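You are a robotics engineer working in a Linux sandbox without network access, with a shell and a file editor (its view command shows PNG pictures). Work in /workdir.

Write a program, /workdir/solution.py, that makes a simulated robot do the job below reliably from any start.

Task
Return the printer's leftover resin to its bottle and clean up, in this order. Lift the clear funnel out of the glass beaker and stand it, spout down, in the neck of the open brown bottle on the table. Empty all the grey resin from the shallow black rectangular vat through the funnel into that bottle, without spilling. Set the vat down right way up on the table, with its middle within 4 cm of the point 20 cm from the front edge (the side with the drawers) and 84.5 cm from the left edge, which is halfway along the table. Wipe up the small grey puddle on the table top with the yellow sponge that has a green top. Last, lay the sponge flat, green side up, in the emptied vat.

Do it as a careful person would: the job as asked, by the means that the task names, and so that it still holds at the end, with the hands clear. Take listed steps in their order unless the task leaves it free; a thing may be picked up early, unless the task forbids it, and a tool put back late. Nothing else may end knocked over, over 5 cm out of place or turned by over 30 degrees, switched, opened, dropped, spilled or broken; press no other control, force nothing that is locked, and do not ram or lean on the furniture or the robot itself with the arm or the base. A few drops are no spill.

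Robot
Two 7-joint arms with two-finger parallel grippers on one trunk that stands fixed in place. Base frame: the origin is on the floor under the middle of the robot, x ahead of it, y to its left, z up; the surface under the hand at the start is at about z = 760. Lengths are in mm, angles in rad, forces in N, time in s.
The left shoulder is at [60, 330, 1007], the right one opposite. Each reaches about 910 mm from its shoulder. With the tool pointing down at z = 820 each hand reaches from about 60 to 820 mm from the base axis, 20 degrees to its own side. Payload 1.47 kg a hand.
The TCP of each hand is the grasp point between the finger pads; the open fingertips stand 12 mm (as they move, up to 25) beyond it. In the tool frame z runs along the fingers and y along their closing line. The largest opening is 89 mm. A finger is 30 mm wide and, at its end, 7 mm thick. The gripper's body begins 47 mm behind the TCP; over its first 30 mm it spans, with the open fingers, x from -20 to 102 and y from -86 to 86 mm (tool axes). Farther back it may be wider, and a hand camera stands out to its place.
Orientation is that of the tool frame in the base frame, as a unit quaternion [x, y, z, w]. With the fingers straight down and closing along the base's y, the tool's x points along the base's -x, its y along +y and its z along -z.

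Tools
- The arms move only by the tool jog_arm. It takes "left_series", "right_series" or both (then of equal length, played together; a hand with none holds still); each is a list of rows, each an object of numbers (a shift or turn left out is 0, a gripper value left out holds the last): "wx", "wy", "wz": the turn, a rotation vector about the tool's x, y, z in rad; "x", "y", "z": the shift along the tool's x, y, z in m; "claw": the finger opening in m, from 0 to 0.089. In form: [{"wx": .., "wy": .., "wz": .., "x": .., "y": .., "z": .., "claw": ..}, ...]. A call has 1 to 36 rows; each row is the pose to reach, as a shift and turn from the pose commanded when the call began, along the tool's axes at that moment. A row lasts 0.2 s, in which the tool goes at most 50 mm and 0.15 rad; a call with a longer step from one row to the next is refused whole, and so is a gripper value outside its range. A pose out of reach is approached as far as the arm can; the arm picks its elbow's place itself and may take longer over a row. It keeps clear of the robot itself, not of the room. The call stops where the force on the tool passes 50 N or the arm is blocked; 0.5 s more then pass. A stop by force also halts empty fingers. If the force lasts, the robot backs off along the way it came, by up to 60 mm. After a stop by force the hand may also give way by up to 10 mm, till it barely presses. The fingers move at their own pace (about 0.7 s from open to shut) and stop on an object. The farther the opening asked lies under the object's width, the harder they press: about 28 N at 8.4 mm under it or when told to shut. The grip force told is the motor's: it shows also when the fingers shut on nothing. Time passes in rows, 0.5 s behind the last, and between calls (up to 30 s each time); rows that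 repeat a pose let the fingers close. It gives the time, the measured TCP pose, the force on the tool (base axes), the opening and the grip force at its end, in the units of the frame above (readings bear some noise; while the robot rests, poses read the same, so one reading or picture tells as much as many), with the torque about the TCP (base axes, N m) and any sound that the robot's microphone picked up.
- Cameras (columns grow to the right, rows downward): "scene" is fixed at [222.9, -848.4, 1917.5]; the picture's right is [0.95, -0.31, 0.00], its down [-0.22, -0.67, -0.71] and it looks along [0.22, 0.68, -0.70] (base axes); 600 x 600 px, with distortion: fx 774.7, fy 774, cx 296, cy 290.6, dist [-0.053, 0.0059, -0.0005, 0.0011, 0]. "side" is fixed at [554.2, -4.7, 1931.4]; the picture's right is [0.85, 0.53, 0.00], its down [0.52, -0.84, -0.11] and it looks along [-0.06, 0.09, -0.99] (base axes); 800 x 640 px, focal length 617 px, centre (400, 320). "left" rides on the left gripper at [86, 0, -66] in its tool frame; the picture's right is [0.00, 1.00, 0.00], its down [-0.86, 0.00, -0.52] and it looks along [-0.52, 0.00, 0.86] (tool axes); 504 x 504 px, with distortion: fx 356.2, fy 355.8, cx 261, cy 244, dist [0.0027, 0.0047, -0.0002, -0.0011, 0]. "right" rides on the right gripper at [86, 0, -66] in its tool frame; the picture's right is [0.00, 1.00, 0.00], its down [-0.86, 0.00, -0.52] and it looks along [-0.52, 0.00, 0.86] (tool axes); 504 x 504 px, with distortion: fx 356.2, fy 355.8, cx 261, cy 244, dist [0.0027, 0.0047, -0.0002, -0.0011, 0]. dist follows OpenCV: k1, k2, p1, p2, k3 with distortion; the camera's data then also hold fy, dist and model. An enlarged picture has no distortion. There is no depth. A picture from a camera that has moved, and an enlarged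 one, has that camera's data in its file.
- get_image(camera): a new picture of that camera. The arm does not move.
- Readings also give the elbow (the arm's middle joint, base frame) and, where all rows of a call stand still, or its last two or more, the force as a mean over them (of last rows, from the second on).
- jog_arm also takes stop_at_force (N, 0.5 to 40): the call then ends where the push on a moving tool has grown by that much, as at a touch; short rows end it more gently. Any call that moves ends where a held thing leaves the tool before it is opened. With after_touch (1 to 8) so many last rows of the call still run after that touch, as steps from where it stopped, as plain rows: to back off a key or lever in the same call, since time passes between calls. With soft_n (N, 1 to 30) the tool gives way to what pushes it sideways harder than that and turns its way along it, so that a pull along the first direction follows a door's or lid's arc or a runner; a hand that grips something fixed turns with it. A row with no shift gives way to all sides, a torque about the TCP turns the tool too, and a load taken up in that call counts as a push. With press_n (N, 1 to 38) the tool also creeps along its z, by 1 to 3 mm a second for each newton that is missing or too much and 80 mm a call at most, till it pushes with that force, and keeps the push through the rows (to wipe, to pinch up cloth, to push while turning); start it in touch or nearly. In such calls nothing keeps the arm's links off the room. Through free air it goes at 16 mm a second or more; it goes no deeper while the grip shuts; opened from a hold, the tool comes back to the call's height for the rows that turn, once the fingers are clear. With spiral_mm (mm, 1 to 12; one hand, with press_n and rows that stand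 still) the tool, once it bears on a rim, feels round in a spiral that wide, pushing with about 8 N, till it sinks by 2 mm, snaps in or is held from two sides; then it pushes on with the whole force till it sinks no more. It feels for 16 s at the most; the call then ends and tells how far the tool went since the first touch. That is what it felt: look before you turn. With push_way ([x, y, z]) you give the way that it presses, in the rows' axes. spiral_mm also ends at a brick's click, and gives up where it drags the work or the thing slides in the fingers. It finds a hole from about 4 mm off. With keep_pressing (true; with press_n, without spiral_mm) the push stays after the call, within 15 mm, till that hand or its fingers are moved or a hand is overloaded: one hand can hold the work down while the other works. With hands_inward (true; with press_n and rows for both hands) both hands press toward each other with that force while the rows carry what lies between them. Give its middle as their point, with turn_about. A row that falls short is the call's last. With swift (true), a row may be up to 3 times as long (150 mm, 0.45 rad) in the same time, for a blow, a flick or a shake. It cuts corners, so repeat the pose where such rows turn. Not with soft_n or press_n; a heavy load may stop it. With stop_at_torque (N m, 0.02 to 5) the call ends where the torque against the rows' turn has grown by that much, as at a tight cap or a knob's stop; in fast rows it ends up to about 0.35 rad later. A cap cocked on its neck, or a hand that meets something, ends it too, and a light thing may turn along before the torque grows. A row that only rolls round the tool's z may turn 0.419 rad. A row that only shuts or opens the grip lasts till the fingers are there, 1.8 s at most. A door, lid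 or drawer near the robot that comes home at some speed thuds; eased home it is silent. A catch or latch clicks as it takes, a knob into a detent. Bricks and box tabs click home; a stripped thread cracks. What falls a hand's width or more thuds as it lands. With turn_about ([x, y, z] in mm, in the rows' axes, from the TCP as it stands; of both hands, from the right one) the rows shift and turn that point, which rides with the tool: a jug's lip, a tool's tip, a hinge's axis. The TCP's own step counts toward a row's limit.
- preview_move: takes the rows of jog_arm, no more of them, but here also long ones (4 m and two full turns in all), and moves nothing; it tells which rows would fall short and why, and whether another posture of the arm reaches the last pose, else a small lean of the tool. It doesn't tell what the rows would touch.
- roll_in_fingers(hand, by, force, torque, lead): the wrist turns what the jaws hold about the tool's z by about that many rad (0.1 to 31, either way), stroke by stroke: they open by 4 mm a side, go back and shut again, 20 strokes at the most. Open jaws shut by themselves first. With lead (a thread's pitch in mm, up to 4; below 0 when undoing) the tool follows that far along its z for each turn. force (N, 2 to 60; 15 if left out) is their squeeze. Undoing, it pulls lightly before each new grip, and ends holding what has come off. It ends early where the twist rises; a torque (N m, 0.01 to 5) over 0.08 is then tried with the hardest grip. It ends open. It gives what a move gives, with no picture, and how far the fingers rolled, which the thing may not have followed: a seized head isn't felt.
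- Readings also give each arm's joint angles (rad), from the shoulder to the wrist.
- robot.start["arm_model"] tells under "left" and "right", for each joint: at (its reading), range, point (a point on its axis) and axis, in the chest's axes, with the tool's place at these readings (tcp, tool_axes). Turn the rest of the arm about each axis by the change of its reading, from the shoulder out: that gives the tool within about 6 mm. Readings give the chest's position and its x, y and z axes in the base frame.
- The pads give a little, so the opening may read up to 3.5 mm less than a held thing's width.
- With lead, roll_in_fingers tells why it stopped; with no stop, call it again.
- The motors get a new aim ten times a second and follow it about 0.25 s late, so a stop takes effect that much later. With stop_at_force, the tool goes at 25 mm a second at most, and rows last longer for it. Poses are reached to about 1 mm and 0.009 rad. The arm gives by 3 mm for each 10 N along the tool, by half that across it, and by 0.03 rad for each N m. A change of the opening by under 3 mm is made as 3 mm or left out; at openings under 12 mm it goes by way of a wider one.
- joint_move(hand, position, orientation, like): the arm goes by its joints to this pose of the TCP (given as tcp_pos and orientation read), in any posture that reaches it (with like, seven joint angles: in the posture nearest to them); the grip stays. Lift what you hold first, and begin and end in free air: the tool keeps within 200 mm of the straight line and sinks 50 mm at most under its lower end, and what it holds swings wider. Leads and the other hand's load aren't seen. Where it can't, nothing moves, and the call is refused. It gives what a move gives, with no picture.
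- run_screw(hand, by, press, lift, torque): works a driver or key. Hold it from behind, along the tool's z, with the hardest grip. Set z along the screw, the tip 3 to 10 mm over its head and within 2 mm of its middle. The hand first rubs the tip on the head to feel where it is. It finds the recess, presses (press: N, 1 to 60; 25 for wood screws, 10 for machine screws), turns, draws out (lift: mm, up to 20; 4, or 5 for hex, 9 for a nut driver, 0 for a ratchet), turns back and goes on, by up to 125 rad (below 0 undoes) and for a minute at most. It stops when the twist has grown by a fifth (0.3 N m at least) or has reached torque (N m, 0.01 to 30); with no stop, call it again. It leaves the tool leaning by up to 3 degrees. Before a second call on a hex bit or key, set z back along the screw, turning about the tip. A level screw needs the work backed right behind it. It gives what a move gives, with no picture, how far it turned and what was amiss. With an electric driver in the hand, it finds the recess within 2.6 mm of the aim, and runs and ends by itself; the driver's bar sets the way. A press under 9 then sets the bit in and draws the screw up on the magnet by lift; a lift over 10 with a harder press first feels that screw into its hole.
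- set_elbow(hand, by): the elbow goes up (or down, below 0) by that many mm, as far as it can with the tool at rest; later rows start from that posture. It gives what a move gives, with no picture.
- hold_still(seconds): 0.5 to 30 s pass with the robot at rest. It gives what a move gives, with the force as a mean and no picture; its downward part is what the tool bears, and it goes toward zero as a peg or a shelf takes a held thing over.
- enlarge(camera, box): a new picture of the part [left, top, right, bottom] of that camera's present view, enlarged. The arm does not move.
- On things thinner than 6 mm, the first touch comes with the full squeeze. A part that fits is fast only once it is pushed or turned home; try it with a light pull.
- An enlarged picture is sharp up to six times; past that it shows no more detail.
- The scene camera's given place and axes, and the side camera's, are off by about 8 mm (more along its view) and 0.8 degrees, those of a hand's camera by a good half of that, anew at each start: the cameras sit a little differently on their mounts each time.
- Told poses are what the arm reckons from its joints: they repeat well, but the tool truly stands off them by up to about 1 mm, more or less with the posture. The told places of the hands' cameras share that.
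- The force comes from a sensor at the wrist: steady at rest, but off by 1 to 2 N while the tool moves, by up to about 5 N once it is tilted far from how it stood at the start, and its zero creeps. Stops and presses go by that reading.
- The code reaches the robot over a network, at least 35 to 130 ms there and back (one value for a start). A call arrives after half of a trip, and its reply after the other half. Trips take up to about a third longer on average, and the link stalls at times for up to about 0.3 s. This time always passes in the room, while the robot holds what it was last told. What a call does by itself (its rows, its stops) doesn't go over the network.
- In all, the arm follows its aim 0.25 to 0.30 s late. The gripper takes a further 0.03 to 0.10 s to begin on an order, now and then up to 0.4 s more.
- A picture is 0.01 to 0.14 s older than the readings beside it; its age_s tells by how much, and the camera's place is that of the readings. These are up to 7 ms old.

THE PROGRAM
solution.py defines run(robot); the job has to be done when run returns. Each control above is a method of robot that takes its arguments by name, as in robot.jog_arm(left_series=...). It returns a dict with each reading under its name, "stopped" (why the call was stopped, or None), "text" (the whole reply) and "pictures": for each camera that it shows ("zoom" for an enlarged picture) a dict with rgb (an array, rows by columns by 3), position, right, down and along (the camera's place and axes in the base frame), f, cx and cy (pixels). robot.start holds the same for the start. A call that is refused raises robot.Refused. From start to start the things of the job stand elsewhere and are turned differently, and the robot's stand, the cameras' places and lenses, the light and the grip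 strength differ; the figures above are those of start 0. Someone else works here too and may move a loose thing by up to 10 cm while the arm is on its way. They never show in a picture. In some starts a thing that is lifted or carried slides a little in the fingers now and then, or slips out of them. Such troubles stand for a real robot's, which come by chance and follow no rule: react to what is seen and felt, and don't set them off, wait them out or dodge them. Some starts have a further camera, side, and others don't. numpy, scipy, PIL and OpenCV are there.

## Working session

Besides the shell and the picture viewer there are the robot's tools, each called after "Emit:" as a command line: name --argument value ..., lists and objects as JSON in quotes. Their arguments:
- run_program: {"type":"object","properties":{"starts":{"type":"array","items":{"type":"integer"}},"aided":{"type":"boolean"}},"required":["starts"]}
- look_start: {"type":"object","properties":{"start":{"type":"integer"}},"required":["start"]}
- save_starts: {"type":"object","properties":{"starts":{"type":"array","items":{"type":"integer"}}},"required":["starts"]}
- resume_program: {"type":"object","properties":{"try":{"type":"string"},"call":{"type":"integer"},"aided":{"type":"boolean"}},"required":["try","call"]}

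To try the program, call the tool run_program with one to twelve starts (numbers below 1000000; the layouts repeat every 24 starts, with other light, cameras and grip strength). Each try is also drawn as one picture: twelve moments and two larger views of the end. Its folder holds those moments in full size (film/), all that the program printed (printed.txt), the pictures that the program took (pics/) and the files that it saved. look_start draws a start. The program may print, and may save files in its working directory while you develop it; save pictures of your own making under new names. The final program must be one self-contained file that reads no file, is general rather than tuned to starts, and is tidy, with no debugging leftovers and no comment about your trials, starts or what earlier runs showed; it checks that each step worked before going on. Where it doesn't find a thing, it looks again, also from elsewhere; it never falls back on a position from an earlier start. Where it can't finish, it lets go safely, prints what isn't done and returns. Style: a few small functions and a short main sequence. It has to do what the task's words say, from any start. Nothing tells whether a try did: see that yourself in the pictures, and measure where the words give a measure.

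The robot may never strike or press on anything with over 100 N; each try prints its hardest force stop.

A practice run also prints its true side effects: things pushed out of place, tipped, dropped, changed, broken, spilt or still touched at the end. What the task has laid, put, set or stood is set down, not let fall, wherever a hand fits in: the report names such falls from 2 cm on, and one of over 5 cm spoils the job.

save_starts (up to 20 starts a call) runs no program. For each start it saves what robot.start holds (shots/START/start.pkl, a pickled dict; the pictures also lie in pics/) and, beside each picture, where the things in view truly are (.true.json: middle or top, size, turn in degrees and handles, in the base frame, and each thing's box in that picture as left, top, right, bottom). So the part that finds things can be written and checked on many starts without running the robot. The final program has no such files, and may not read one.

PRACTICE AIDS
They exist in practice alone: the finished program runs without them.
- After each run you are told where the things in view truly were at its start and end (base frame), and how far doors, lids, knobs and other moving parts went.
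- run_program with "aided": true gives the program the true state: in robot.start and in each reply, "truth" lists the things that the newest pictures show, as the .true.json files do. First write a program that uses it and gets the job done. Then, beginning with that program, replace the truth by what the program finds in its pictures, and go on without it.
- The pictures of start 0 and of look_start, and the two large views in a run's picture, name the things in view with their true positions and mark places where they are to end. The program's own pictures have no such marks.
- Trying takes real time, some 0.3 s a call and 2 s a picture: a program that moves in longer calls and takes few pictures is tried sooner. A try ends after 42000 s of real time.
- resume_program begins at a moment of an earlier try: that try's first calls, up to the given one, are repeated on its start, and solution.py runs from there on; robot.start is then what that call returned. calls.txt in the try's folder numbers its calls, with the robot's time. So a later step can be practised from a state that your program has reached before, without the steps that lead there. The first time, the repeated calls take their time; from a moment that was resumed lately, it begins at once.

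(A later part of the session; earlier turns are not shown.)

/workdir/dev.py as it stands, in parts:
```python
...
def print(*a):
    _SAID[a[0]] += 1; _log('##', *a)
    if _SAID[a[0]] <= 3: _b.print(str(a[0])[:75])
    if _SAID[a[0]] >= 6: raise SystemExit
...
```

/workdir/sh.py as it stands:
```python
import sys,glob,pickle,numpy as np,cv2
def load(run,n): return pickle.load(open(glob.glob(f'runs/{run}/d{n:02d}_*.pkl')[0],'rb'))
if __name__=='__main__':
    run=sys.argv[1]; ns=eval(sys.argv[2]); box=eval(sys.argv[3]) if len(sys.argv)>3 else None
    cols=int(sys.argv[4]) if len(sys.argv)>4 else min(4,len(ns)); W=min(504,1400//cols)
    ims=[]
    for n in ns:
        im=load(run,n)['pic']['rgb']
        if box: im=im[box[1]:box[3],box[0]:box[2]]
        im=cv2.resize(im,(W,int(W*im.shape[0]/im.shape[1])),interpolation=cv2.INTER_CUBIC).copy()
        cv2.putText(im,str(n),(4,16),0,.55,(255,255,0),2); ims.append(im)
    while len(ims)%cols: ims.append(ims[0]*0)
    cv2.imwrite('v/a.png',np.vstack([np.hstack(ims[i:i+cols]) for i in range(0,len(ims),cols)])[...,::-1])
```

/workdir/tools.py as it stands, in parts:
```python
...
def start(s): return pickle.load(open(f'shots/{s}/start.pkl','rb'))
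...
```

Emit:
run_program --starts '[41,68,69,70,67,60,55,57,59,63,64,66]' --aided true

```text
start 41: the program ran to its end; ended at 1142 s after 364 calls; force stops 0; side effects: none; picture: runs/017_start41/film.png
truly, at the start (base frame, mm): funnel middle [490.0, 246.0, 831.0], turned -90.0 degrees; resin vat middle [513.0, -183.0, 773.0], turned 175.0 degrees; grey resin bottle middle [669.0, 134.0, 844.0], turned -180.0 degrees; table top top [633.0, -136.0, 760.0], turned -90.0 degrees; sponge middle [556.0, 140.0, 776.0]; vat top [513.0, -183.0, 764.0], turned 175.0 degrees
truly, at the end (base frame, mm): funnel middle [669.0, 130.0, 933.0], turned -90.0 degrees; resin vat middle [436.0, -137.0, 773.0], turned 155.0 degrees; grey resin bottle middle [669.0, 134.0, 844.0], turned -180.0 degrees; table top top [633.0, -136.0, 760.0], turned -90.0 degrees; sponge middle [549.0, 139.0, 776.0]; vat top [436.0, -137.0, 764.0], turned 155.0 degrees; wash tub lid middle [565.0, -412.0, 852.0], turned -90.0 degrees; alcohol wash tub middle [565.0, -412.0, 802.0], turned -90.0 degrees; lab beaker middle [487.0, 253.0, 807.0], turned -90.0 degrees; printed plaque middle [653.0, 541.0, 844.0], turned -121.0 degrees
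truly, parts that move: lamp swing arm turns from 0 (shut) to 80 (open) degrees: 80 at the start, 80 to 80 on the way, 80 at the end; easel back leg turns from 0 (shut) to 34 (open) degrees: -0 at the start, -0 to -0 on the way, -0 at the end; right vat clamp turns from 0 (shut) to 90 (open) degrees: 0 at the start, 0 to 0 on the way, 0 at the end; printer power switch slides from 0 (shut) to 9 (open) mm: -0 at the start, -0 to -0 on the way, -0 at the end; printer print button slides from 0 (shut) to 2 (open) mm: -0 at the start, -0 to -0 on the way, -0 at the end; printer clean button slides from 0 (shut) to 2 (open) mm: -0 at the start, -0 to -0 on the way, -0 at the end; spray trigger turns from 0 (shut) to 26 (open) degrees: -0 at the start, -0 to -0 on the way, -0 at the end; printer home button slides from 0 (shut) to 2 (open) mm: -0 at the start, -0 to -0 on the way, -0 at the end
Not done: wipe up the puddle; lay the sponge in the vat.

start 68: the program ran to its end; ended at 365 s after 112 calls; force stops 0; side effects: none; picture: runs/017_start68/film.png
truly, at the start (base frame, mm): funnel middle [490.0, 195.0, 831.0], turned -90.0 degrees; resin bottle top [641.0, 80.0, 764.0], turned 162.0 degrees; resin vat middle [468.0, -203.0, 773.0], turned 101.0 degrees; grey resin bottle middle [641.0, 80.0, 844.0], turned 162.0 degrees; table top top [632.0, -187.0, 760.0], turned -90.0 degrees; sponge middle [520.0, 80.0, 776.0]; vat top [468.0, -203.0, 764.0], turned 101.0 degrees
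truly, at the end (base frame, mm): funnel middle [640.0, 76.0, 933.0], turned -101.0 degrees; resin bottle top [641.0, 80.0, 764.0], turned 162.0 degrees; resin vat middle [436.0, -191.0, 773.0], turned 153.0 degrees; grey resin bottle middle [641.0, 80.0, 844.0], turned 162.0 degrees; table top top [632.0, -187.0, 760.0], turned -90.0 degrees; sponge middle [440.0, -194.0, 778.0]; vat top [436.0, -191.0, 764.0], turned 153.0 degrees; wash tub lid middle [565.0, -462.0, 852.0], turned -90.0 degrees; alcohol wash tub middle [565.0, -462.0, 802.0], turned -90.0 degrees; spray trigger middle [671.0, -416.0, 924.0], turned to -0.0 degrees (shut 0.0, open 26.0); printed plaque middle [653.0, 491.0, 844.0], turned -121.0 degrees
truly, parts that move: spray trigger turns from 0 (shut) to 26 (open) degrees: -0 at the start, -0 to -0 on the way, -0 at the end; left table drawer slides from 0 (shut) to 330 (open) mm: 0 at the start, 0 to 0 on the way, 0 at the end; easel back leg turns from 0 (shut) to 34 (open) degrees: -0 at the start, -0 to -0 on the way, -0 at the end; printer power switch slides from 0 (shut) to 9 (open) mm: -0 at the start, -0 to -0 on the way, -0 at the end; printer print button slides from 0 (shut) to 2 (open) mm: -0 at the start, -0 to -0 on the way, -0 at the end; printer clean button slides from 0 (shut) to 2 (open) mm: -0 at the start, -0 to -0 on the way, -0 at the end; middle table drawer slides from 0 (shut) to 330 (open) mm: 0 at the start, 0 to 0 on the way, 0 at the end; lamp swing arm turns from 0 (shut) to 80 (open) degrees: 80 at the start, 80 to 80 on the way, 80 at the end
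Done.

start 69: the program ran to its end; ended at 363 s after 112 calls; force stops 0; side effects: none; picture: runs/017_start69/film.png
truly, at the start (base frame, mm): funnel middle [440.0, 246.0, 831.0], turned -90.0 degrees; resin vat middle [490.0, -208.0, 773.0], turned 93.0 degrees; grey resin bottle middle [609.0, 155.0, 844.0], turned 71.0 degrees; table top top [583.0, -136.0, 760.0], turned -90.0 degrees; sponge middle [470.0, 130.0, 776.0]; vat top [490.0, -208.0, 764.0], turned 93.0 degrees; lamp swing arm middle [682.0, -370.0, 1241.0], turned to 80.0 degrees (shut 0.0, open 80.0); spray trigger middle [621.0, -366.0, 924.0], turned to -0.0 degrees (shut 0.0, open 26.0)
truly, at the end (base frame, mm): funnel middle [608.0, 151.0, 933.0], turned -102.0 degrees; resin vat middle [384.0, -138.0, 773.0], turned 152.0 degrees; grey resin bottle middle [609.0, 155.0, 844.0], turned 72.0 degrees; table top top [583.0, -136.0, 760.0], turned -90.0 degrees; sponge middle [388.0, -141.0, 778.0]; vat top [384.0, -138.0, 764.0], turned 152.0 degrees; wash tub lid middle [515.0, -412.0, 852.0], turned -90.0 degrees; alcohol wash tub middle [515.0, -412.0, 802.0], turned -90.0 degrees; printed plaque middle [603.0, 541.0, 844.0], turned -121.0 degrees; spray trigger middle [621.0, -366.0, 924.0], turned to -0.0 degrees (shut 0.0, open 26.0); small easel middle [602.0, 542.0, 821.0], turned -121.0 degrees; lab beaker middle [439.0, 250.0, 807.0], turned -93.0 degrees; clean paper towel middle [535.0, -628.0, 760.0], its own corners [[436.0, -526.0, 760.0], [444.0, -736.0, 760.0], [634.0, -730.0, 760.0], [626.0, -520.0, 760.0]], 100% lying open; easel back leg middle [636.0, 521.0, 819.0], turned to -0.0 degrees (shut 0.0, open 34.0)
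truly, parts that move: lamp swing arm turns from 0 (shut) to 80 (open) degrees: 80 at the start, 80 to 80 on the way, 80 at the end; spray trigger turns from 0 (shut) to 26 (open) degrees: -0 at the start, -0 to -0 on the way, -0 at the end; easel back leg turns from 0 (shut) to 34 (open) degrees: -0 at the start, -0 to -0 on the way, -0 at the end; right vat clamp turns from 0 (shut) to 90 (open) degrees: 0 at the start, 0 to 0 on the way, 0 at the end; printer carriage slides from -88 (shut) to 55 (open) mm: -0 at the start, -0 to -0 on the way, -0 at the end; left table drawer slides from 0 (shut) to 330 (open) mm: 0 at the start, 0 to 0 on the way, 0 at the end; printer power switch slides from 0 (shut) to 9 (open) mm: -0 at the start, -0 to -0 on the way, -0 at the end; printer print button slides from 0 (shut) to 2 (open) mm: -0 at the start, -0 to -0 on the way, -0 at the end
Done.

start 70: the program ran to its end; ended at 356 s after 113 calls; force stops 0; side effects: none; picture: runs/017_start70/film.png
truly, at the start (base frame, mm): funnel middle [490.0, 295.0, 831.0], turned -90.0 degrees; resin bottle top [632.0, 188.0, 764.0], turned -22.0 degrees; resin vat middle [482.0, -147.0, 773.0], turned 12.0 degrees; grey resin bottle middle [632.0, 188.0, 844.0], turned -22.0 degrees; table top top [632.0, -87.0, 760.0], turned -90.0 degrees; sponge middle [340.0, 293.0, 776.0]; vat top [482.0, -147.0, 764.0], turned 12.0 degrees; lamp swing arm middle [732.0, -320.0, 1241.0], turned to 80.0 degrees (shut 0.0, open 80.0)
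truly, at the end (base frame, mm): funnel middle [631.0, 184.0, 934.0], turned -98.0 degrees; resin bottle top [632.0, 188.0, 764.0], turned -22.0 degrees; resin vat middle [432.0, -96.0, 773.0], turned -25.0 degrees; grey resin bottle middle [632.0, 188.0, 844.0], turned -22.0 degrees; table top top [632.0, -87.0, 760.0], turned -90.0 degrees; sponge middle [429.0, -94.0, 778.0]; vat top [432.0, -96.0, 764.0], turned -25.0 degrees; wash tub lid middle [565.0, -362.0, 852.0], turned -90.0 degrees; lab beaker middle [490.0, 301.0, 807.0], turned -92.0 degrees; alcohol wash tub middle [565.0, -362.0, 802.0], turned -90.0 degrees
truly, parts that move: lamp swing arm turns from 0 (shut) to 80 (open) degrees: 80 at the start, 80 to 80 on the way, 80 at the end; spray trigger turns from 0 (shut) to 26 (open) degrees: -0 at the start, -0 to -0 on the way, -0 at the end; left table drawer slides from 0 (shut) to 330 (open) mm: 0 at the start, 0 to 0 on the way, 0 at the end; easel back leg turns from 0 (shut) to 34 (open) degrees: -0 at the start, -0 to -0 on the way, -0 at the end; printer power switch slides from 0 (shut) to 9 (open) mm: -0 at the start, -0 to -0 on the way, -0 at the end; printer print button slides from 0 (shut) to 2 (open) mm: -0 at the start, -0 to -0 on the way, -0 at the end; printer clean button slides from 0 (shut) to 2 (open) mm: -0 at the start, -0 to -0 on the way, -0 at the end; middle table drawer slides from 0 (shut) to 330 (open) mm: 0 at the start, 0 to 0 on the way, 0 at the end
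Done.

start 67: the program ran to its end; ended at 335 s after 102 calls; force stops 0; side effects: sponge is still touched; sponge doesn't lie flat; picture: runs/017_start67/film.png
truly, at the start (base frame, mm): funnel middle [540.0, 195.0, 831.0], turned -90.0 degrees; resin vat middle [575.0, -270.0, 773.0], turned 92.0 degrees; grey resin bottle middle [723.0, 47.0, 844.0], turned 178.0 degrees; table top top [682.0, -187.0, 760.0], turned -90.0 degrees; sponge middle [570.0, 80.0, 776.0]; vat top [575.0, -270.0, 764.0], turned 92.0 degrees
truly, at the end (base frame, mm): funnel middle [722.0, 42.0, 933.0], turned -93.0 degrees; resin vat middle [486.0, -187.0, 773.0], turned 155.0 degrees; grey resin bottle middle [722.0, 47.0, 844.0], turned 178.0 degrees; table top top [682.0, -187.0, 760.0], turned -90.0 degrees; sponge middle [491.0, 57.0, 1006.0]; vat top [486.0, -187.0, 764.0], turned 155.0 degrees; lab beaker middle [539.0, 202.0, 807.0], turned -90.0 degrees; plastic scraper middle [662.0, -55.0, 765.0], turned -117.0 degrees; resin bottle cap middle [729.0, -39.0, 771.0], turned -90.0 degrees; wash tub lid middle [615.0, -462.0, 852.0], turned -90.0 degrees; plate thumb screw middle [791.0, 39.0, 768.0], turned -90.0 degrees
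truly, parts that move: left table drawer slides from 0 (shut) to 330 (open) mm: 0 at the start, 0 to 0 on the way, 0 at the end; easel back leg turns from 0 (shut) to 34 (open) degrees: -0 at the start, -0 to -0 on the way, -0 at the end; printer power switch slides from 0 (shut) to 9 (open) mm: -0 at the start, -0 to -0 on the way, -0 at the end; printer print button slides from 0 (shut) to 2 (open) mm: -0 at the start, -0 to -0 on the way, -0 at the end; printer clean button slides from 0 (shut) to 2 (open) mm: -0 at the start, -0 to -0 on the way, -0 at the end; middle table drawer slides from 0 (shut) to 330 (open) mm: 0 at the start, 0 to 0 on the way, 0 at the end; spray trigger turns from 0 (shut) to 26 (open) degrees: -0 at the start, -0 to -0 on the way, -0 at the end; lamp swing arm turns from 0 (shut) to 80 (open) degrees: 80 at the start, 80 to 80 on the way, 80 at the end
Looking again: the left arm fell short
Looking again: the left arm fell short
Looking again: the left arm fell short

start 60: the program ran to its end; ended at 351 s after 108 calls; force stops 0; side effects: none; picture: runs/017_start60/film.png
truly, at the start (base frame, mm): funnel middle [540.0, 296.0, 831.0], turned -90.0 degrees; resin bottle top [723.0, 147.0, 764.0], turned 178.0 degrees; resin vat middle [568.0, -179.0, 773.0], turned -21.0 degrees; grey resin bottle middle [723.0, 147.0, 844.0], turned 178.0 degrees; table top top [683.0, -86.0, 760.0], turned -90.0 degrees; sponge middle [424.0, 322.0, 776.0]; vat top [568.0, -179.0, 764.0], turned -21.0 degrees
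truly, at the end (base frame, mm): funnel middle [722.0, 142.0, 933.0], turned -99.0 degrees; resin vat middle [485.0, -93.0, 773.0], turned -22.0 degrees; grey resin bottle middle [723.0, 147.0, 844.0], turned 178.0 degrees; table top top [683.0, -86.0, 760.0], turned -90.0 degrees; sponge middle [484.0, -90.0, 778.0]; vat top [485.0, -93.0, 764.0], turned -22.0 degrees; lab beaker middle [540.0, 301.0, 807.0], turned -91.0 degrees; wash tub lid middle [615.0, -362.0, 852.0], turned -90.0 degrees
truly, parts that move: spray trigger turns from 0 (shut) to 26 (open) degrees: -0 at the start, -0 to -0 on the way, -0 at the end; left table drawer slides from 0 (shut) to 330 (open) mm: 0 at the start, 0 to 0 on the way, 0 at the end; right vat clamp turns from 0 (shut) to 90 (open) degrees: 0 at the start, 0 to 0 on the way, 0 at the end; printer power switch slides from 0 (shut) to 9 (open) mm: -0 at the start, -0 to -0 on the way, -0 at the end; printer print button slides from 0 (shut) to 2 (open) mm: -0 at the start, -0 to -0 on the way, -0 at the end; lamp swing arm turns from 0 (shut) to 80 (open) degrees: 80 at the start, 80 to 80 on the way, 80 at the end
Done.

start 55: the program ran to its end; ended at 533 s after 160 calls; force stops 0; side effects: none; picture: runs/017_start55/film.png
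truly, at the start (base frame, mm): funnel middle [440.0, 245.0, 831.0], turned -90.0 degrees; resin vat middle [495.0, -201.0, 773.0], turned 44.0 degrees; grey resin bottle middle [610.0, 158.0, 844.0], turned -106.0 degrees; table top top [582.0, -137.0, 760.0], turned -90.0 degrees; sponge middle [459.0, 30.0, 776.0]; vat top [495.0, -201.0, 764.0], turned 44.0 degrees; lamp swing arm middle [682.0, -370.0, 1241.0], turned to 80.0 degrees (shut 0.0, open 80.0)
truly, at the end (base frame, mm): funnel middle [610.0, 153.0, 934.0], turned -95.0 degrees; resin vat middle [381.0, -146.0, 773.0], turned 152.0 degrees; grey resin bottle middle [610.0, 158.0, 844.0], turned -106.0 degrees; table top top [582.0, -137.0, 760.0], turned -90.0 degrees; sponge middle [379.0, -148.0, 778.0]; vat top [381.0, -146.0, 764.0], turned 152.0 degrees; wash tub lid middle [515.0, -412.0, 852.0], turned -90.0 degrees; alcohol wash tub middle [515.0, -412.0, 802.0], turned -90.0 degrees; printed plaque middle [603.0, 541.0, 844.0], turned -121.0 degrees; spray trigger middle [621.0, -366.0, 924.0], turned to -0.0 degrees (shut 0.0, open 26.0); lab beaker middle [440.0, 252.0, 807.0], turned -90.0 degrees; clean paper towel middle [535.0, -628.0, 760.0], its own corners [[436.0, -526.0, 760.0], [444.0, -736.0, 760.0], [633.0, -730.0, 760.0], [626.0, -520.0, 760.0]], 100% lying open
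truly, parts that move: lamp swing arm turns from 0 (shut) to 80 (open) degrees: 80 at the start, 80 to 80 on the way, 80 at the end; easel back leg turns from 0 (shut) to 34 (open) degrees: -0 at the start, -0 to -0 on the way, -0 at the end; spray trigger turns from 0 (shut) to 26 (open) degrees: -0 at the start, -0 to -0 on the way, -0 at the end; right vat clamp turns from 0 (shut) to 90 (open) degrees: 0 at the start, 0 to 0 on the way, 0 at the end; printer carriage slides from -88 (shut) to 55 (open) mm: -0 at the start, -0 to -0 on the way, -0 at the end; left table drawer slides from 0 (shut) to 330 (open) mm: 0 at the start, 0 to 0 on the way, 0 at the end; printer power switch slides from 0 (shut) to 9 (open) mm: -0 at the start, -0 to -0 on the way, -0 at the end; printer print button slides from 0 (shut) to 2 (open) mm: -0 at the start, -0 to -0 on the way, -0 at the end
Looking again: the vat has slid in the fingers
Looking again: stopped in row 11 (left hand): the held thing left the tool;
Done.

start 57: the program ran to its end; ended at 351 s after 110 calls; force stops 0; side effects: none; picture: runs/017_start57/film.png
truly, at the start (base frame, mm): funnel middle [540.0, 295.0, 831.0], turned -90.0 degrees; resin bottle top [741.0, 203.0, 764.0], turned 92.0 degrees; resin vat middle [547.0, -151.0, 773.0], turned -81.0 degrees; grey resin bottle middle [741.0, 203.0, 844.0], turned 92.0 degrees; table top top [682.0, -87.0, 760.0], turned -90.0 degrees; sponge middle [408.0, 303.0, 776.0]; vat top [547.0, -151.0, 764.0], turned -81.0 degrees
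truly, at the end (base frame, mm): funnel middle [740.0, 199.0, 934.0], turned -104.0 degrees; resin vat middle [486.0, -86.0, 773.0], turned -22.0 degrees; grey resin bottle middle [741.0, 203.0, 844.0], turned 92.0 degrees; table top top [682.0, -87.0, 760.0], turned -90.0 degrees; sponge middle [487.0, -85.0, 778.0]; vat top [486.0, -86.0, 764.0], turned -22.0 degrees; wash tub lid middle [615.0, -362.0, 852.0], turned -90.0 degrees; lab beaker middle [540.0, 301.0, 807.0], turned -91.0 degrees
truly, parts that move: spray trigger turns from 0 (shut) to 26 (open) degrees: -0 at the start, -0 to -0 on the way, -0 at the end; left table drawer slides from 0 (shut) to 330 (open) mm: 0 at the start, 0 to 0 on the way, 0 at the end; easel back leg turns from 0 (shut) to 34 (open) degrees: -0 at the start, -0 to -0 on the way, -0 at the end; right vat clamp turns from 0 (shut) to 90 (open) degrees: 0 at the start, 0 to 0 on the way, 0 at the end; printer power switch slides from 0 (shut) to 9 (open) mm: -0 at the start, -0 to -0 on the way, -0 at the end; printer print button slides from 0 (shut) to 2 (open) mm: -0 at the start, -0 to -0 on the way, -0 at the end; printer clean button slides from 0 (shut) to 2 (open) mm: -0 at the start, -0 to -0 on the way, -0 at the end; middle table drawer slides from 0 (shut) to 330 (open) mm: 0 at the start, 0 to 0 on the way, 0 at the end
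Done.

start 59: the program ran to its end; ended at 361 s after 111 calls; force stops 0; side effects: none; picture: runs/017_start59/film.png
truly, at the start (base frame, mm): funnel middle [540.0, 295.0, 831.0], turned -90.0 degrees; resin bottle top [677.0, 194.0, 764.0], turned 153.0 degrees; resin vat middle [542.0, -173.0, 773.0], turned -102.0 degrees; grey resin bottle middle [677.0, 194.0, 844.0], turned 153.0 degrees; table top top [682.0, -87.0, 760.0], turned -90.0 degrees; sponge middle [342.0, 198.0, 776.0]; vat top [542.0, -173.0, 764.0], turned -102.0 degrees
truly, at the end (base frame, mm): funnel middle [676.0, 190.0, 934.0], turned -100.0 degrees; resin vat middle [487.0, -89.0, 773.0], turned -23.0 degrees; grey resin bottle middle [677.0, 194.0, 844.0], turned 153.0 degrees; table top top [682.0, -87.0, 760.0], turned -90.0 degrees; sponge middle [485.0, -91.0, 778.0]; vat top [487.0, -89.0, 764.0], turned -23.0 degrees; wash tub lid middle [615.0, -362.0, 852.0], turned -90.0 degrees; lab beaker middle [542.0, 301.0, 807.0], turned -93.0 degrees
truly, parts that move: spray trigger turns from 0 (shut) to 26 (open) degrees: -0 at the start, -0 to -0 on the way, -0 at the end; left table drawer slides from 0 (shut) to 330 (open) mm: 0 at the start, 0 to 0 on the way, 0 at the end; right vat clamp turns from 0 (shut) to 90 (open) degrees: 0 at the start, 0 to 0 on the way, 0 at the end; printer power switch slides from 0 (shut) to 9 (open) mm: -0 at the start, -0 to -0 on the way, -0 at the end; printer print button slides from 0 (shut) to 2 (open) mm: -0 at the start, -0 to -0 on the way, -0 at the end; printer clean button slides from 0 (shut) to 2 (open) mm: -0 at the start, -0 to -0 on the way, -0 at the end; middle table drawer slides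 from 0 (shut) to 330 (open) mm: 0 at the start, 0 to 0 on the way, 0 at the end; lamp swing arm turns from 0 (shut) to 80 (open) degrees: 80 at the start, 80 to 80 on the way, 80 at the end
Done.

start 63: the program ran to its end; ended at 359 s after 109 calls; force stops 0; side effects: none; picture: runs/017_start63/film.png
truly, at the start (base frame, mm): funnel middle [490.0, 245.0, 831.0], turned -90.0 degrees; resin vat middle [514.0, -204.0, 773.0], turned -90.0 degrees; grey resin bottle middle [555.0, 129.0, 844.0], turned -74.0 degrees; table top top [632.0, -137.0, 760.0], turned -90.0 degrees; sponge middle [319.0, 186.0, 776.0]; vat top [514.0, -204.0, 764.0], turned -90.0 degrees
truly, at the end (base frame, mm): funnel middle [554.0, 125.0, 933.0], turned -105.0 degrees; resin vat middle [438.0, -133.0, 773.0], turned -25.0 degrees; grey resin bottle middle [555.0, 130.0, 844.0], turned -74.0 degrees; table top top [632.0, -137.0, 760.0], turned -90.0 degrees; sponge middle [441.0, -131.0, 778.0]; vat top [438.0, -133.0, 764.0], turned -25.0 degrees; wash tub lid middle [565.0, -412.0, 852.0], turned -90.0 degrees; alcohol wash tub middle [565.0, -412.0, 802.0], turned -90.0 degrees; lab beaker middle [488.0, 252.0, 807.0], turned -90.0 degrees; printed plaque middle [653.0, 541.0, 844.0], turned -121.0 degrees
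truly, parts that move: spray trigger turns from 0 (shut) to 26 (open) degrees: -0 at the start, -0 to -0 on the way, -0 at the end; lamp swing arm turns from 0 (shut) to 80 (open) degrees: 80 at the start, 80 to 80 on the way, 80 at the end; left table drawer slides from 0 (shut) to 330 (open) mm: 0 at the start, 0 to 0 on the way, 0 at the end; easel back leg turns from 0 (shut) to 34 (open) degrees: -0 at the start, -0 to -0 on the way, -0 at the end; right vat clamp turns from 0 (shut) to 90 (open) degrees: 0 at the start, 0 to 0 on the way, 0 at the end; printer power switch slides from 0 (shut) to 9 (open) mm: -0 at the start, -0 to -0 on the way, -0 at the end; printer print button slides from 0 (shut) to 2 (open) mm: -0 at the start, -0 to -0 on the way, -0 at the end; printer clean button slides from 0 (shut) to 2 (open) mm: -0 at the start, -0 to -0 on the way, -0 at the end
Done.

start 64: the program ran to its end; ended at 370 s after 113 calls; force stops 0; side effects: none; picture: runs/017_start64/film.png
truly, at the start (base frame, mm): funnel middle [490.0, 245.0, 831.0], turned -90.0 degrees; resin vat middle [515.0, -204.0, 773.0], turned 108.0 degrees; grey resin bottle middle [572.0, 145.0, 844.0], turned 93.0 degrees; table top top [632.0, -137.0, 760.0], turned -90.0 degrees; sponge middle [328.0, 227.0, 776.0]; vat top [515.0, -204.0, 764.0], turned 108.0 degrees
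truly, at the end (base frame, mm): funnel middle [571.0, 140.0, 934.0], turned -97.0 degrees; resin vat middle [439.0, -140.0, 773.0], turned 154.0 degrees; grey resin bottle middle [572.0, 145.0, 844.0], turned 93.0 degrees; table top top [632.0, -137.0, 760.0], turned -90.0 degrees; sponge middle [444.0, -141.0, 778.0]; vat top [439.0, -140.0, 764.0], turned 154.0 degrees; wash tub lid middle [565.0, -412.0, 852.0], turned -90.0 degrees; alcohol wash tub middle [565.0, -412.0, 802.0], turned -90.0 degrees; lab beaker middle [489.0, 252.0, 807.0], turned -91.0 degrees; printed plaque middle [653.0, 541.0, 844.0], turned -121.0 degrees
truly, parts that move: spray trigger turns from 0 (shut) to 26 (open) degrees: -0 at the start, -0 to -0 on the way, -0 at the end; lamp swing arm turns from 0 (shut) to 80 (open) degrees: 80 at the start, 80 to 80 on the way, 80 at the end; easel back leg turns from 0 (shut) to 34 (open) degrees: -0 at the start, -0 to -0 on the way, -0 at the end; printer up button slides from 0 (shut) to 2 (open) mm: -0 at the start, -0 to -0 on the way, -0 at the end; right vat clamp turns from 0 (shut) to 90 (open) degrees: 0 at the start, 0 to 0 on the way, 0 at the end; printer power switch slides from 0 (shut) to 9 (open) mm: -0 at the start, -0 to -0 on the way, -0 at the end; printer print button slides from 0 (shut) to 2 (open) mm: -0 at the start, -0 to -0 on the way, -0 at the end; printer clean button slides from 0 (shut) to 2 (open) mm: -0 at the start, -0 to -0 on the way, -0 at the end
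Done.

start 66: the program ran to its end; ended at 348 s after 109 calls; force stops 0; side effects: none; picture: runs/017_start66/film.png
truly, at the start (base frame, mm): funnel middle [490.0, 245.0, 831.0], turned -90.0 degrees; resin vat middle [490.0, -244.0, 773.0], turned -172.0 degrees; grey resin bottle middle [614.0, 154.0, 844.0], turned 155.0 degrees; table top top [632.0, -137.0, 760.0], turned -90.0 degrees; sponge middle [302.0, 246.0, 776.0]; vat top [490.0, -244.0, 764.0], turned -172.0 degrees
truly, at the end (base frame, mm): funnel middle [614.0, 149.0, 934.0], turned -93.0 degrees; resin vat middle [437.0, -139.0, 773.0], turned 154.0 degrees; grey resin bottle middle [614.0, 154.0, 844.0], turned 155.0 degrees; table top top [632.0, -137.0, 760.0], turned -90.0 degrees; sponge middle [437.0, -137.0, 778.0]; vat top [437.0, -139.0, 764.0], turned 154.0 degrees; wash tub lid middle [565.0, -412.0, 852.0], turned -90.0 degrees; alcohol wash tub middle [565.0, -412.0, 802.0], turned -90.0 degrees; lab beaker middle [489.0, 252.0, 807.0], turned -91.0 degrees
truly, parts that move: spray trigger turns from 0 (shut) to 26 (open) degrees: -0 at the start, -0 to -0 on the way, -0 at the end; lamp swing arm turns from 0 (shut) to 80 (open) degrees: 80 at the start, 80 to 80 on the way, 80 at the end; left table drawer slides from 0 (shut) to 330 (open) mm: 0 at the start, 0 to 0 on the way, 0 at the end; printer up button slides from 0 (shut) to 2 (open) mm: -0 at the start, -0 to -0 on the way, -0 at the end; printer power switch slides from 0 (shut) to 9 (open) mm: -0 at the start, -0 to -0 on the way, -0 at the end; printer print button slides from 0 (shut) to 2 (open) mm: -0 at the start, -0 to -0 on the way, -0 at the end; printer clean button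 slides from 0 (shut) to 2 (open) mm: -0 at the start, -0 to -0 on the way, -0 at the end; middle table drawer slides from 0 (shut) to 330 (open) mm: 0 at the start, 0 to 0 on the way, 0 at the end
Done.
```

```bash
cd /workdir; grep -v '^  [lr] ' runs/017_start41/log.txt | cut -c1-150 | sed -n '60,90p'; echo; grep -n '' runs/017_start67/log.txt | cut -c1-230 | tail -42
```

```text
    fit locate vat [ 438. -137.  760.] yaw-25 tilt0 q0.75 d [ 2. -0.  0.] ERR [2. 0. 0.]
look 28 approach 
    fit locate sponge [558. 139. 760.] yaw-177 tilt0 q0.79 d [-1.  2.  0.] ERR [ 2. -1.  0.]
look 29 approach 
    fit locate sponge [555. 139. 762.] yaw-177 tilt0 q0.61 d [ 3. -0.  2.] ERR [-1. -1.  2.]
look 30 approach 
    fit locate sponge [553. 139. 761.] yaw-177 tilt0 q0.39 d [2. 0. 1.] ERR [-3. -1.  1.]
look 31 look_past_sponge spo[ 266  110 1045] tNone
    grey 6420
look 32 look_past_sponge spo[ 481  -85 1047] tNone
    grey 5532
look 33 look_past_sponge spo[ 385  -64 1037] tNone
    grey 1660
look 34 look_past_sponge spo[ 297   17 1037] tNone
    grey 1660
look 35 look_past_sponge spo[ 266  111 1045] tNone
    grey 6380
look 36 look_past_sponge spo[ 482  -85 1046] tNone
    grey 5508
look 37 look_past_sponge spo[ 386  -64 1037] tNone
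    grey 1668
look 38 look_past_sponge spo[ 296   18 1039] tNone
    grey 1668
look 39 look_past_sponge spo[ 266  109 1045] tNone
    grey 6316
look 40 look_past_sponge spo[ 481  -85 1048] tNone
    grey 5388
look 41 look_past_sponge spo[ 386  -64 1038] tNone
    grey 1640
look 42 look_past_sponge spo[ 297   18 1038] tNone
    grey 1640

100:  l 243.0 [ 633   87 1045] w7.9 g24.0 F[ 0.2 -0.2 -1.7] q[-1.6 -1.5  1.1  1.9  1.8  1.5 -0.8] 
101:  l 250.8 [ 454 -217 1050] w7.9 g24.0 F[ 0.3 -0.1 -1.9] q[-1.2 -1.7  1.   1.6  1.7  1.4 -0.1] 
102:  l 256.1 [ 448 -225  868] w7.9 g24.3 F[ 0.4  0.1 -1.8] q[-1.1 -1.3  1.8  1.8  1.4  0.6 -0.1] 
103:  l 259.3 [ 448 -226  815] w7.9 g23.9 F[ 0.2  0.  -1.6] q[-1.1 -1.3  1.9  1.7  1.4  0.5 -0.1] 
104:  l 263.9 [ 448 -226  797] w7.9 g24.0 F[ 0.8 -0.4  0.2] q[-1.1 -1.3  1.9  1.7  1.5  0.5 -0.1] ['stopped in row 20 (left hand): the force on the tool changed by as much as was asked; the commanded pose now l']
105:  l 265.5 [ 448 -226  797] w27.7 g0.1 F[0.2 0.  1.5] q[-1.1 -1.3  1.9  1.7  1.5  0.5 -0.1] 
106:  l 267.1 [ 441 -222  806] w27.7 g0.1 F[ 0.5 -0.2  1.5] q[-1.1 -1.3  2.   1.8  1.4  0.4 -0.1] 
107:  l 268.5 [ 441 -222  806] w41.6 g0.0 F[ 0.3 -0.3  1.4] q[-1.1 -1.3  2.   1.8  1.4  0.4 -0.1] 
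108:  l 270.7 [ 406 -206  852] w41.6 g0.1 F[ 0.3 -0.2  1.4] q[-1.  -1.1  1.9  1.9  1.3  0.4 -0.1] 
109:look 27 put res[ 486 -187  773] t0
110:    fit locate vat [ 484. -185.  760.] yaw-24 tilt0 q0.71 d [-0.  2.  0.] ERR [-2.  2.  0.]
111:  l 276.4 [483  80 979] w77.5 g0.1 F[0.7 0.1 1.6] q[-0.7 -1.   1.4  2.5  1.   0.4 -0. ] 
112:look 28 approach 
113:    fit locate sponge [568.  82. 762.] yaw1 tilt0 q0.87 d [-2.  1.  2.] ERR [-2.  2.  2.]
114:  l 282.8 [482  80 854] w77.5 g0.0 F[0.3 0.2 1.7] q[-1.2 -0.6  2.1  2.5  1.4 -0.2 -0.3] 
115:look 29 approach 
116:    fit locate sponge [568.  82. 759.] yaw1 tilt0 q0.92 d [ 0. -0. -1.] ERR [-2.  2. -1.]
117:  l 287.1 [532  81 800] w77.5 g0.0 F[0.3 0.  1.5] q[-1.8 -0.6  2.6  2.4  0.9 -0.4  0. ] 
118:look 30 approach 
119:    fit locate sponge [569.  81. 759.] yaw1 tilt0 q0.85 d [ 1. -1. -1.] ERR [-1.  1. -1.]
120:  l 289.1 [531  81 801] w45.2 g3.9 F[-0.9 -0.4  4.1] q[-1.8 -0.6  2.6  2.4  0.9 -0.4  0. ] 
121:  l 294.1 [429  22 872] w44.9 g2.5 F[ 0.4 -0.3  1.4] q[ 0.2  0.2  0.8  2.7  0.8 -0.6 -0.5] 
122:  l 297.4 [428  23 820] w44.9 g2.6 F[ 0.5 -0.2  1.2] q[ 0.2  0.4  0.7  2.7  0.7 -0.8 -0.4] 
123:  l 301.5 [428  22 802] w45.2 g3.1 F[0.2 0.  3.4] q[ 0.2  0.5  0.7  2.6  0.6 -0.8 -0.4] ['stopped in row 18 (left hand): the force on the tool changed by as much as was asked; the commanded pose now l']
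124:  l 309.3 [415  18 795] w45.2 g3.7 F[1.7 2.  5.6] q[ 0.3  0.5  0.6  2.7  0.6 -0.9 -0.4] 
125:  l 317.1 [437  41 795] w45.2 g4.0 F[-1.1 -2.7  5.9] q[ 0.2  0.5  0.6  2.7  0.4 -0.8 -0.3] 
126:  l 322.1 [428  23 795] w45.2 g4.5 F[-1.4 -2.3  5.7] q[ 0.3  0.5  0.6  2.6  0.6 -0.8 -0.4] 
127:  l 326.9 [ 490  168 1070] w44.9 g3.0 F[0.3 0.  0.4] q[ 2.7 -0.7 -1.7  1.3  2.5 -1.5 -3. ] 
128:look 31 look_past_sponge spo[ 503  156 1021] tNone
129:    grey 4856
130:  l 329.2 [ 364   13 1071] w44.9 g2.5 F[-0.2 -0.2  0. ] q[ 3.1 -0.7 -1.5  1.5  2.3 -1.6 -2.3] ['left hand out of reach, approached as far as the arm can: row 8 (row 8: joint 1 at its end (1 is at the should']
131:## Looking again: the left arm fell short
132:  l 330.6 [ 428   41 1062] w44.9 g3.1 F[0.  0.2 0.3] q[ 3.1 -0.9 -1.5  1.4  2.1 -1.6 -2.2] ['left hand out of reach, approached as far as the arm can: row 4 (row 4: joint 1, 6 at its end (1 is at the sho']
133:## Looking again: the left arm fell short
134:  l 331.6 [ 445   49 1059] w44.9 g3.0 F[0.3 0.1 0.3] q[ 3.1 -0.9 -1.5  1.3  2.1 -1.7 -2.2] ['left hand out of reach, approached as far as the arm can: row 2 (row 2: joint 1, 6 at its end (1 is at the sho']
135:## Looking again: the left arm fell short
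136:  l 332.6 [ 456   55 1057] w44.9 g2.6 F[ 0.6 -0.1  0. ] q[ 3.1 -0.9 -1.5  1.3  2.1 -1.7 -2.2] ['left hand out of reach, approached as far as the arm can: row 2 (row 2: joint 1, 6 at its end (1 is at the sho']
137:## Looking again: the left arm fell short
138:  l 333.6 [ 464   59 1056] w44.9 g3.2 F[0.2 0.3 0.5] q[ 3.1 -0.9 -1.5  1.3  2.1 -1.7 -2.1] ['left hand out of reach, approached as far as the arm can: row 2 (row 2: joint 1, 6 at its end (1 is at the sho']
139:## Looking again: the left arm fell short
140:  l 334.7 [ 472   63 1055] w44.9 g3.0 F[-0.1  0.5  0.4] q[ 3.1 -0.9 -1.6  1.3  2.1 -1.7 -2.1] ['left hand out of reach, approached as far as the arm can: row 2 (row 2: joint 1, 6 at its end (1 is at the sho']
141:## Looking again: the left arm fell short
```

```bash
cd /workdir && python sh.py 017_start41 '[1,2,4,5,31,32,33,34]'
```

```text
(no output)
```

View /workdir/v/a.png

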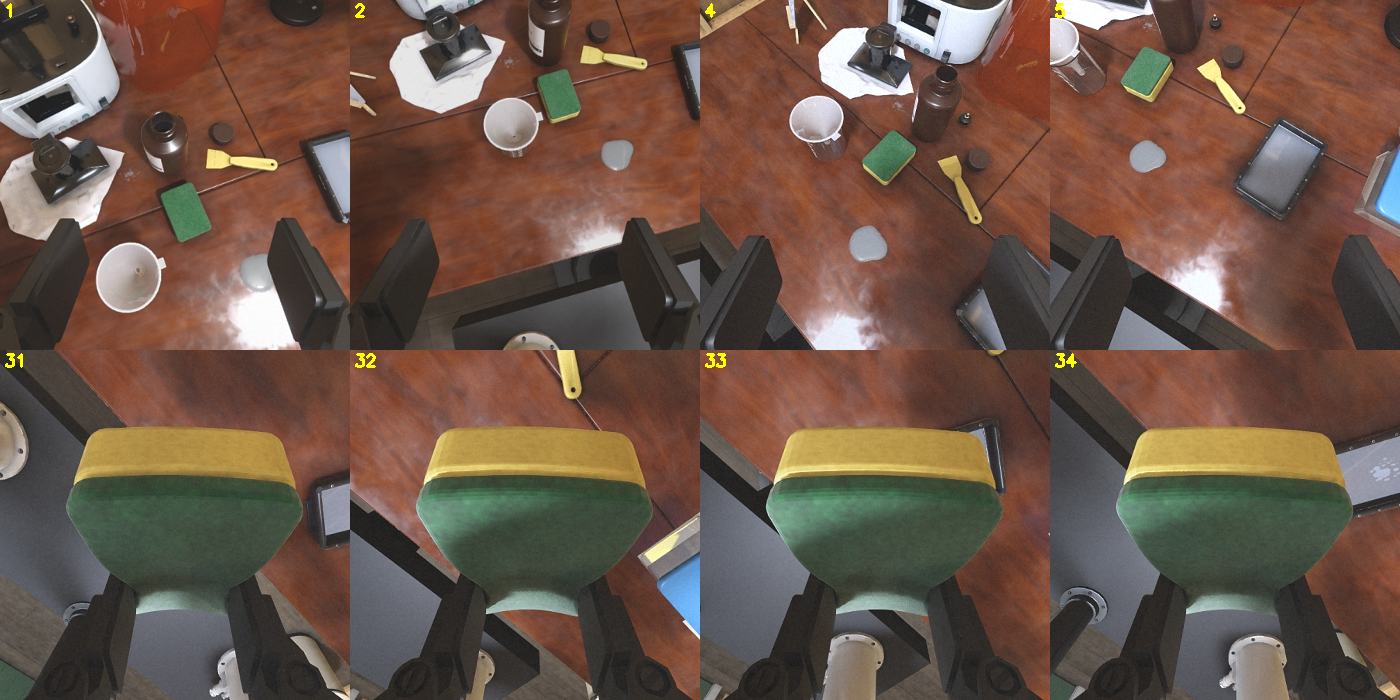

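```bash
cd /workdir && for r in runs/01[67]_start*; do echo $r; grep -B3 -m1 -A0 'look_past' $r/log.txt | grep '^  [lr]' | cut -c1-110 | tail -2; grep -A2 -m1 'look_past' $r/log.txt | tail -1 | cut -c1-110; done 2>&1 | sed 's/F\[[^]]*\]//' | head -80; python - <<'E'
import pickle
s=pickle.load(open('/workdir/shots/0/start.pkl','rb'))
for j in s['arm_model']['left']['joints'] if 'joints' in s['arm_model']['left'] else []: print(j)
print({k:v for k,v in s['arm_model']['left'].items() if k!='joints'})
E
```

```text
runs/016_start1
  r 326.5 [452  92 805] w44.8 g3.7  q[ 0.9  0.4 -0.   2.1  2.4  0.2 -2.5] ['hardest press of 
  r 331.1 [ 298  146 1068] w44.5 g2.5  q[ 0.5  0.1  0.6  1.7 -0.1  1.2  0.3] ['hardest press of 
look 32 look_past_load spo[ 509  -56 1031] tNone
runs/016_start13
  l 321.0 [458  55 798] w45.6 g6.9  q[ 0.8  0.3 -0.2  2.2  0.1  0.7 -0.5] 
  l 325.1 [ 472  221 1068] w44.8 g4.4  q[ 0.7 -0.3 -0.4  2.1 -0.1  1.2 -0.3] 
look 33 look_past_load spo[ 312  -21 1042] tNone
runs/016_start27
  l 309.4 [328  73 792] w45.1 g4.9  q[ 1.1 -0.  -0.3  2.8 -2.6  0.4  2.8] 
  l 313.9 [ 399  215 1069] w44.8 g2.9  q[ 1.3 -0.8 -0.7  2.3 -0.5  1.4  0. ] 
look 32 look_past_load spo[ 215  -11 1022] tNone
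runs/016_start41
  r 320.9 [405  42 802] w45.9 g5.6  q[ 0.8  0.6  0.1  1.7 -0.1  1.2 -0.1] 
  r 325.3 [ 250   91 1069] w45.3 g3.4  q[ 0.9 -0.2  0.2  2.   0.   1.2  0.3] 
look 32 look_past_load spo[ 481  -85 1046] tNone
runs/016_start47
  l 435.9 [414  97 800] w46.1 g5.3  q[ 2.3 -0.5 -1.7  2.7  0.8 -0.3 -1.4] 
  l 440.1 [ 421  268 1070] w45.2 g3.4  q[ 0.4 -0.5 -0.2  2.3 -0.   1.2 -0.4] 
look 44 look_past_load spo[ 250   34 1045] tNone
runs/016_start6
  r 316.4 [404  99 804] w46.1 g5.9  q[ 0.2  0.4  0.6  2.2 -0.6  0.3  0.2] 
  r 320.5 [ 244  133 1069] w45.4 g3.7  q[-0.1 -0.2  1.2  1.9  0.2  1.2  0.1] 
look 32 look_past_load spo[ 472  -46 1036] tNone
runs/017_start41
  r 317.1 [405  42 802] w45.3 g5.9  q[ 0.8  0.6  0.1  1.7 -0.1  1.2 -0.1] 
  r 321.6 [ 249   90 1070] w44.4 g3.5  q[ 0.9 -0.2  0.2  2.   0.   1.2  0.3] 
  r 325.1 [ 464 -104 1071] w44.4 g3.3  q[ 0.7 -0.2 -0.2  2.   0.   1.2 -0.3] 
runs/017_start55
  l 494.3 [359  55 799] w45.6 g6.8  q[ 0.8  0.1 -0.1  2.5  0.   0.6 -0.3] 
  l 498.3 [ 397  216 1069] w44.8 g5.2  q[ 0.6 -0.6 -0.3  2.3 -0.1  1.2 -0.3] 
  l 501.9 [ 201    3 1070] w44.8 g4.8  q[ 0.8 -0.6  0.3  2.3  0.1  1.2  0.3] 
runs/017_start57
  l 316.5 [454 110 802] w46.0 g5.1  q[ 0.3  0.1  0.2  2.6 -0.1  0.1  0.1] 
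  l 320.5 [ 461  270 1070] w45.1 g3.7  q[ 0.1 -0.4 -0.   2.2  0.1  1.2 -0.4] 
  l 323.9 [ 318   19 1071] w45.1 g3.7  q[ 0.3 -0.4  0.5  2.2  0.2  1.2  0.2] 
runs/017_start59
  l 325.1 [463 103 796] w46.0 g7.2  q[ 0.8  0.3 -0.3  2.3  0.1  0.6 -0.6] 
  l 329.1 [ 463  269 1069] w45.2 g5.6  q[ 0.6 -0.4 -0.4  2.2 -0.1  1.2 -0.3] 
  l 332.7 [ 321   16 1072] w45.2 g5.4  q[ 0.8 -0.4  0.1  2.2 -0.   1.2  0.4] 
runs/017_start60
  r 317.7 [453  90 799] w45.3 g5.7  q[-1.4 -0.7  2.2  2.1  1.8  0.6 -1.6] 
  r 322.0 [ 295  145 1068] w44.4 g3.5  q[-0.7 -0.7  1.4  1.7  0.7  1.4 -0.2] 
  r 325.5 [ 411 -133 1070] w44.4 g3.3  q[-0.6 -0.7  0.8  2.2  0.6  1.4 -0.5] 
runs/017_start63
  r 325.9 [413  55 798] w46.4 g6.8  q[ 0.2  0.5  0.7  2.  -0.5  0.8  0.6] 
  r 329.9 [ 252   94 1069] w45.6 g4.8  q[ 0.1 -0.3  0.9  2.   0.2  1.2  0.1] 
  r 333.4 [ 363 -172 1069] w45.6 g4.8  q[ 0.  -0.7  0.3  2.3  0.2  1.3 -0.2] 
runs/017_start64
  r 331.6 [411  54 797] w46.4 g7.1  q[-1.3 -0.8  2.   2.   0.9  1.  -0.3] 
  r 335.8 [ 249   92 1069] w45.6 g5.4  q[-0.3 -0.7  1.1  2.   0.7  1.4 -0.2] 
  r 339.4 [ 464 -104 1072] w45.6 g5.0  q[-0.6 -0.4  0.9  2.   0.4  1.2 -0.6] 
runs/017_start66
  l 312.5 [411  54 799] w45.5 g6.9  q[ 0.4  0.2  0.3  2.3 -0.1  0.6 -0.3] 
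  l 316.5 [ 435  218 1069] w44.7 g4.2  q[ 0.2 -0.4  0.1  2.2  0.1  1.2 -0.5] 
  l 320.1 [ 259  -11 1071] w44.7 g4.8  q[ 0.4 -0.5  0.6  2.2  0.2  1.2  0.2] 
runs/017_start67
  l 322.1 [428  23 795] w45.2 g4.5  q[ 0.3  0.5  0.6  2.6  0.6 -0.8 -0.4] 
  l 326.9 [ 490  168 1070] w44.9 g3.0  q[ 2.7 -0.7 -1.7  1.3  2.5 -1.5 -3. ] 
  l 329.2 [ 364   13 1071] w44.9 g2.5  q[ 3.1 -0.7 -1.5  1.5  2.3 -1.6 -2.3] ['left hand out 
runs/017_start68
  l 322.7 [378  20 792] w45.6 g4.8  q[-1.1 -0.8  1.9  2.8 -0.4 -0.8  1.1] 
  l 327.3 [ 450  162 1070] w44.8 g3.3  q[ 1.1 -0.4 -0.6  2.1 -0.2  1.2 -0.2] 
  l 331.0 [ 252  -50 1071] w44.8 g3.0  q[ 1.2 -0.3 -0.1  2.1 -0.1  1.2  0.4] 
runs/017_start69
  l 322.0 [327  72 792] w46.0 g4.3  q[ 1.1 -0.  -0.4  2.8 -2.6  0.4  2.8] 
  l 326.7 [ 398  215 1069] w45.2 g3.0  q[ 1.3 -0.8 -0.7  2.3 -0.5  1.4  0.1] 
  l 330.2 [ 202    2 1071] w45.2 g3.4  q[ 1.6 -0.6 -0.3  2.3 -0.2  1.3  0.6] 
runs/017_start70
  l 316.2 [400 105 799] w46.0 g6.5  q[ 1.3  0.  -0.7  2.8 -0.1  0.   0.2] 
  l 320.4 [ 421  268 1068] w45.2 g4.6  q[ 1.2 -0.8 -0.7  2.2 -0.5  1.4  0. ] 
  l 324.1 [ 262   23 1070] w45.2 g4.6  q[ 1.4 -0.5 -0.3  2.3 -0.2  1.3  0.6] 
{'at': [0.84701, -0.25307, -0.10036, 1.25315, -0.02967, 2.13873, -2.40821], 'range': [[-3.05433, 3.05433], [-2.02458, 2.05949], [-3.05433, 3.05433], [-0.05236, 3.15905], [-3.05433, 3.05433], [-1.65806, 3.10669], [-3.05433, 3.05433]], 'point': [[60.0, 330.0, 0.0], [60.0, 330.0, 0.0], [11.4, 385.0, 283.7], [48.9, 350.5, 296.7], [233.6, 187.0, 546.6], [233.6, 187.0, 546.6], [290.2, 136.0, 449.7]], 'axis': [[0.0, 0.0, -1.0], [0.7493, 0.6622, 0.0], [0.1658, -0.1876, -0.9682], [0.6813, 0.7315, -0.0251], [-0.6255, 0.5641, -0.539], [0.6698, 0.7426, -0.0001], [-0.0009, 0.001, 1.0]], 'slides': [False, False, False, False, False, False, False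], 'tcp': [290.3, 135.9, 299.9], 'tool_axes': [[-1.0, 0.0005, -0.0009], [0.0005, 1.0, -0.001], [0.0009, -0.001, -1.0]]}
```

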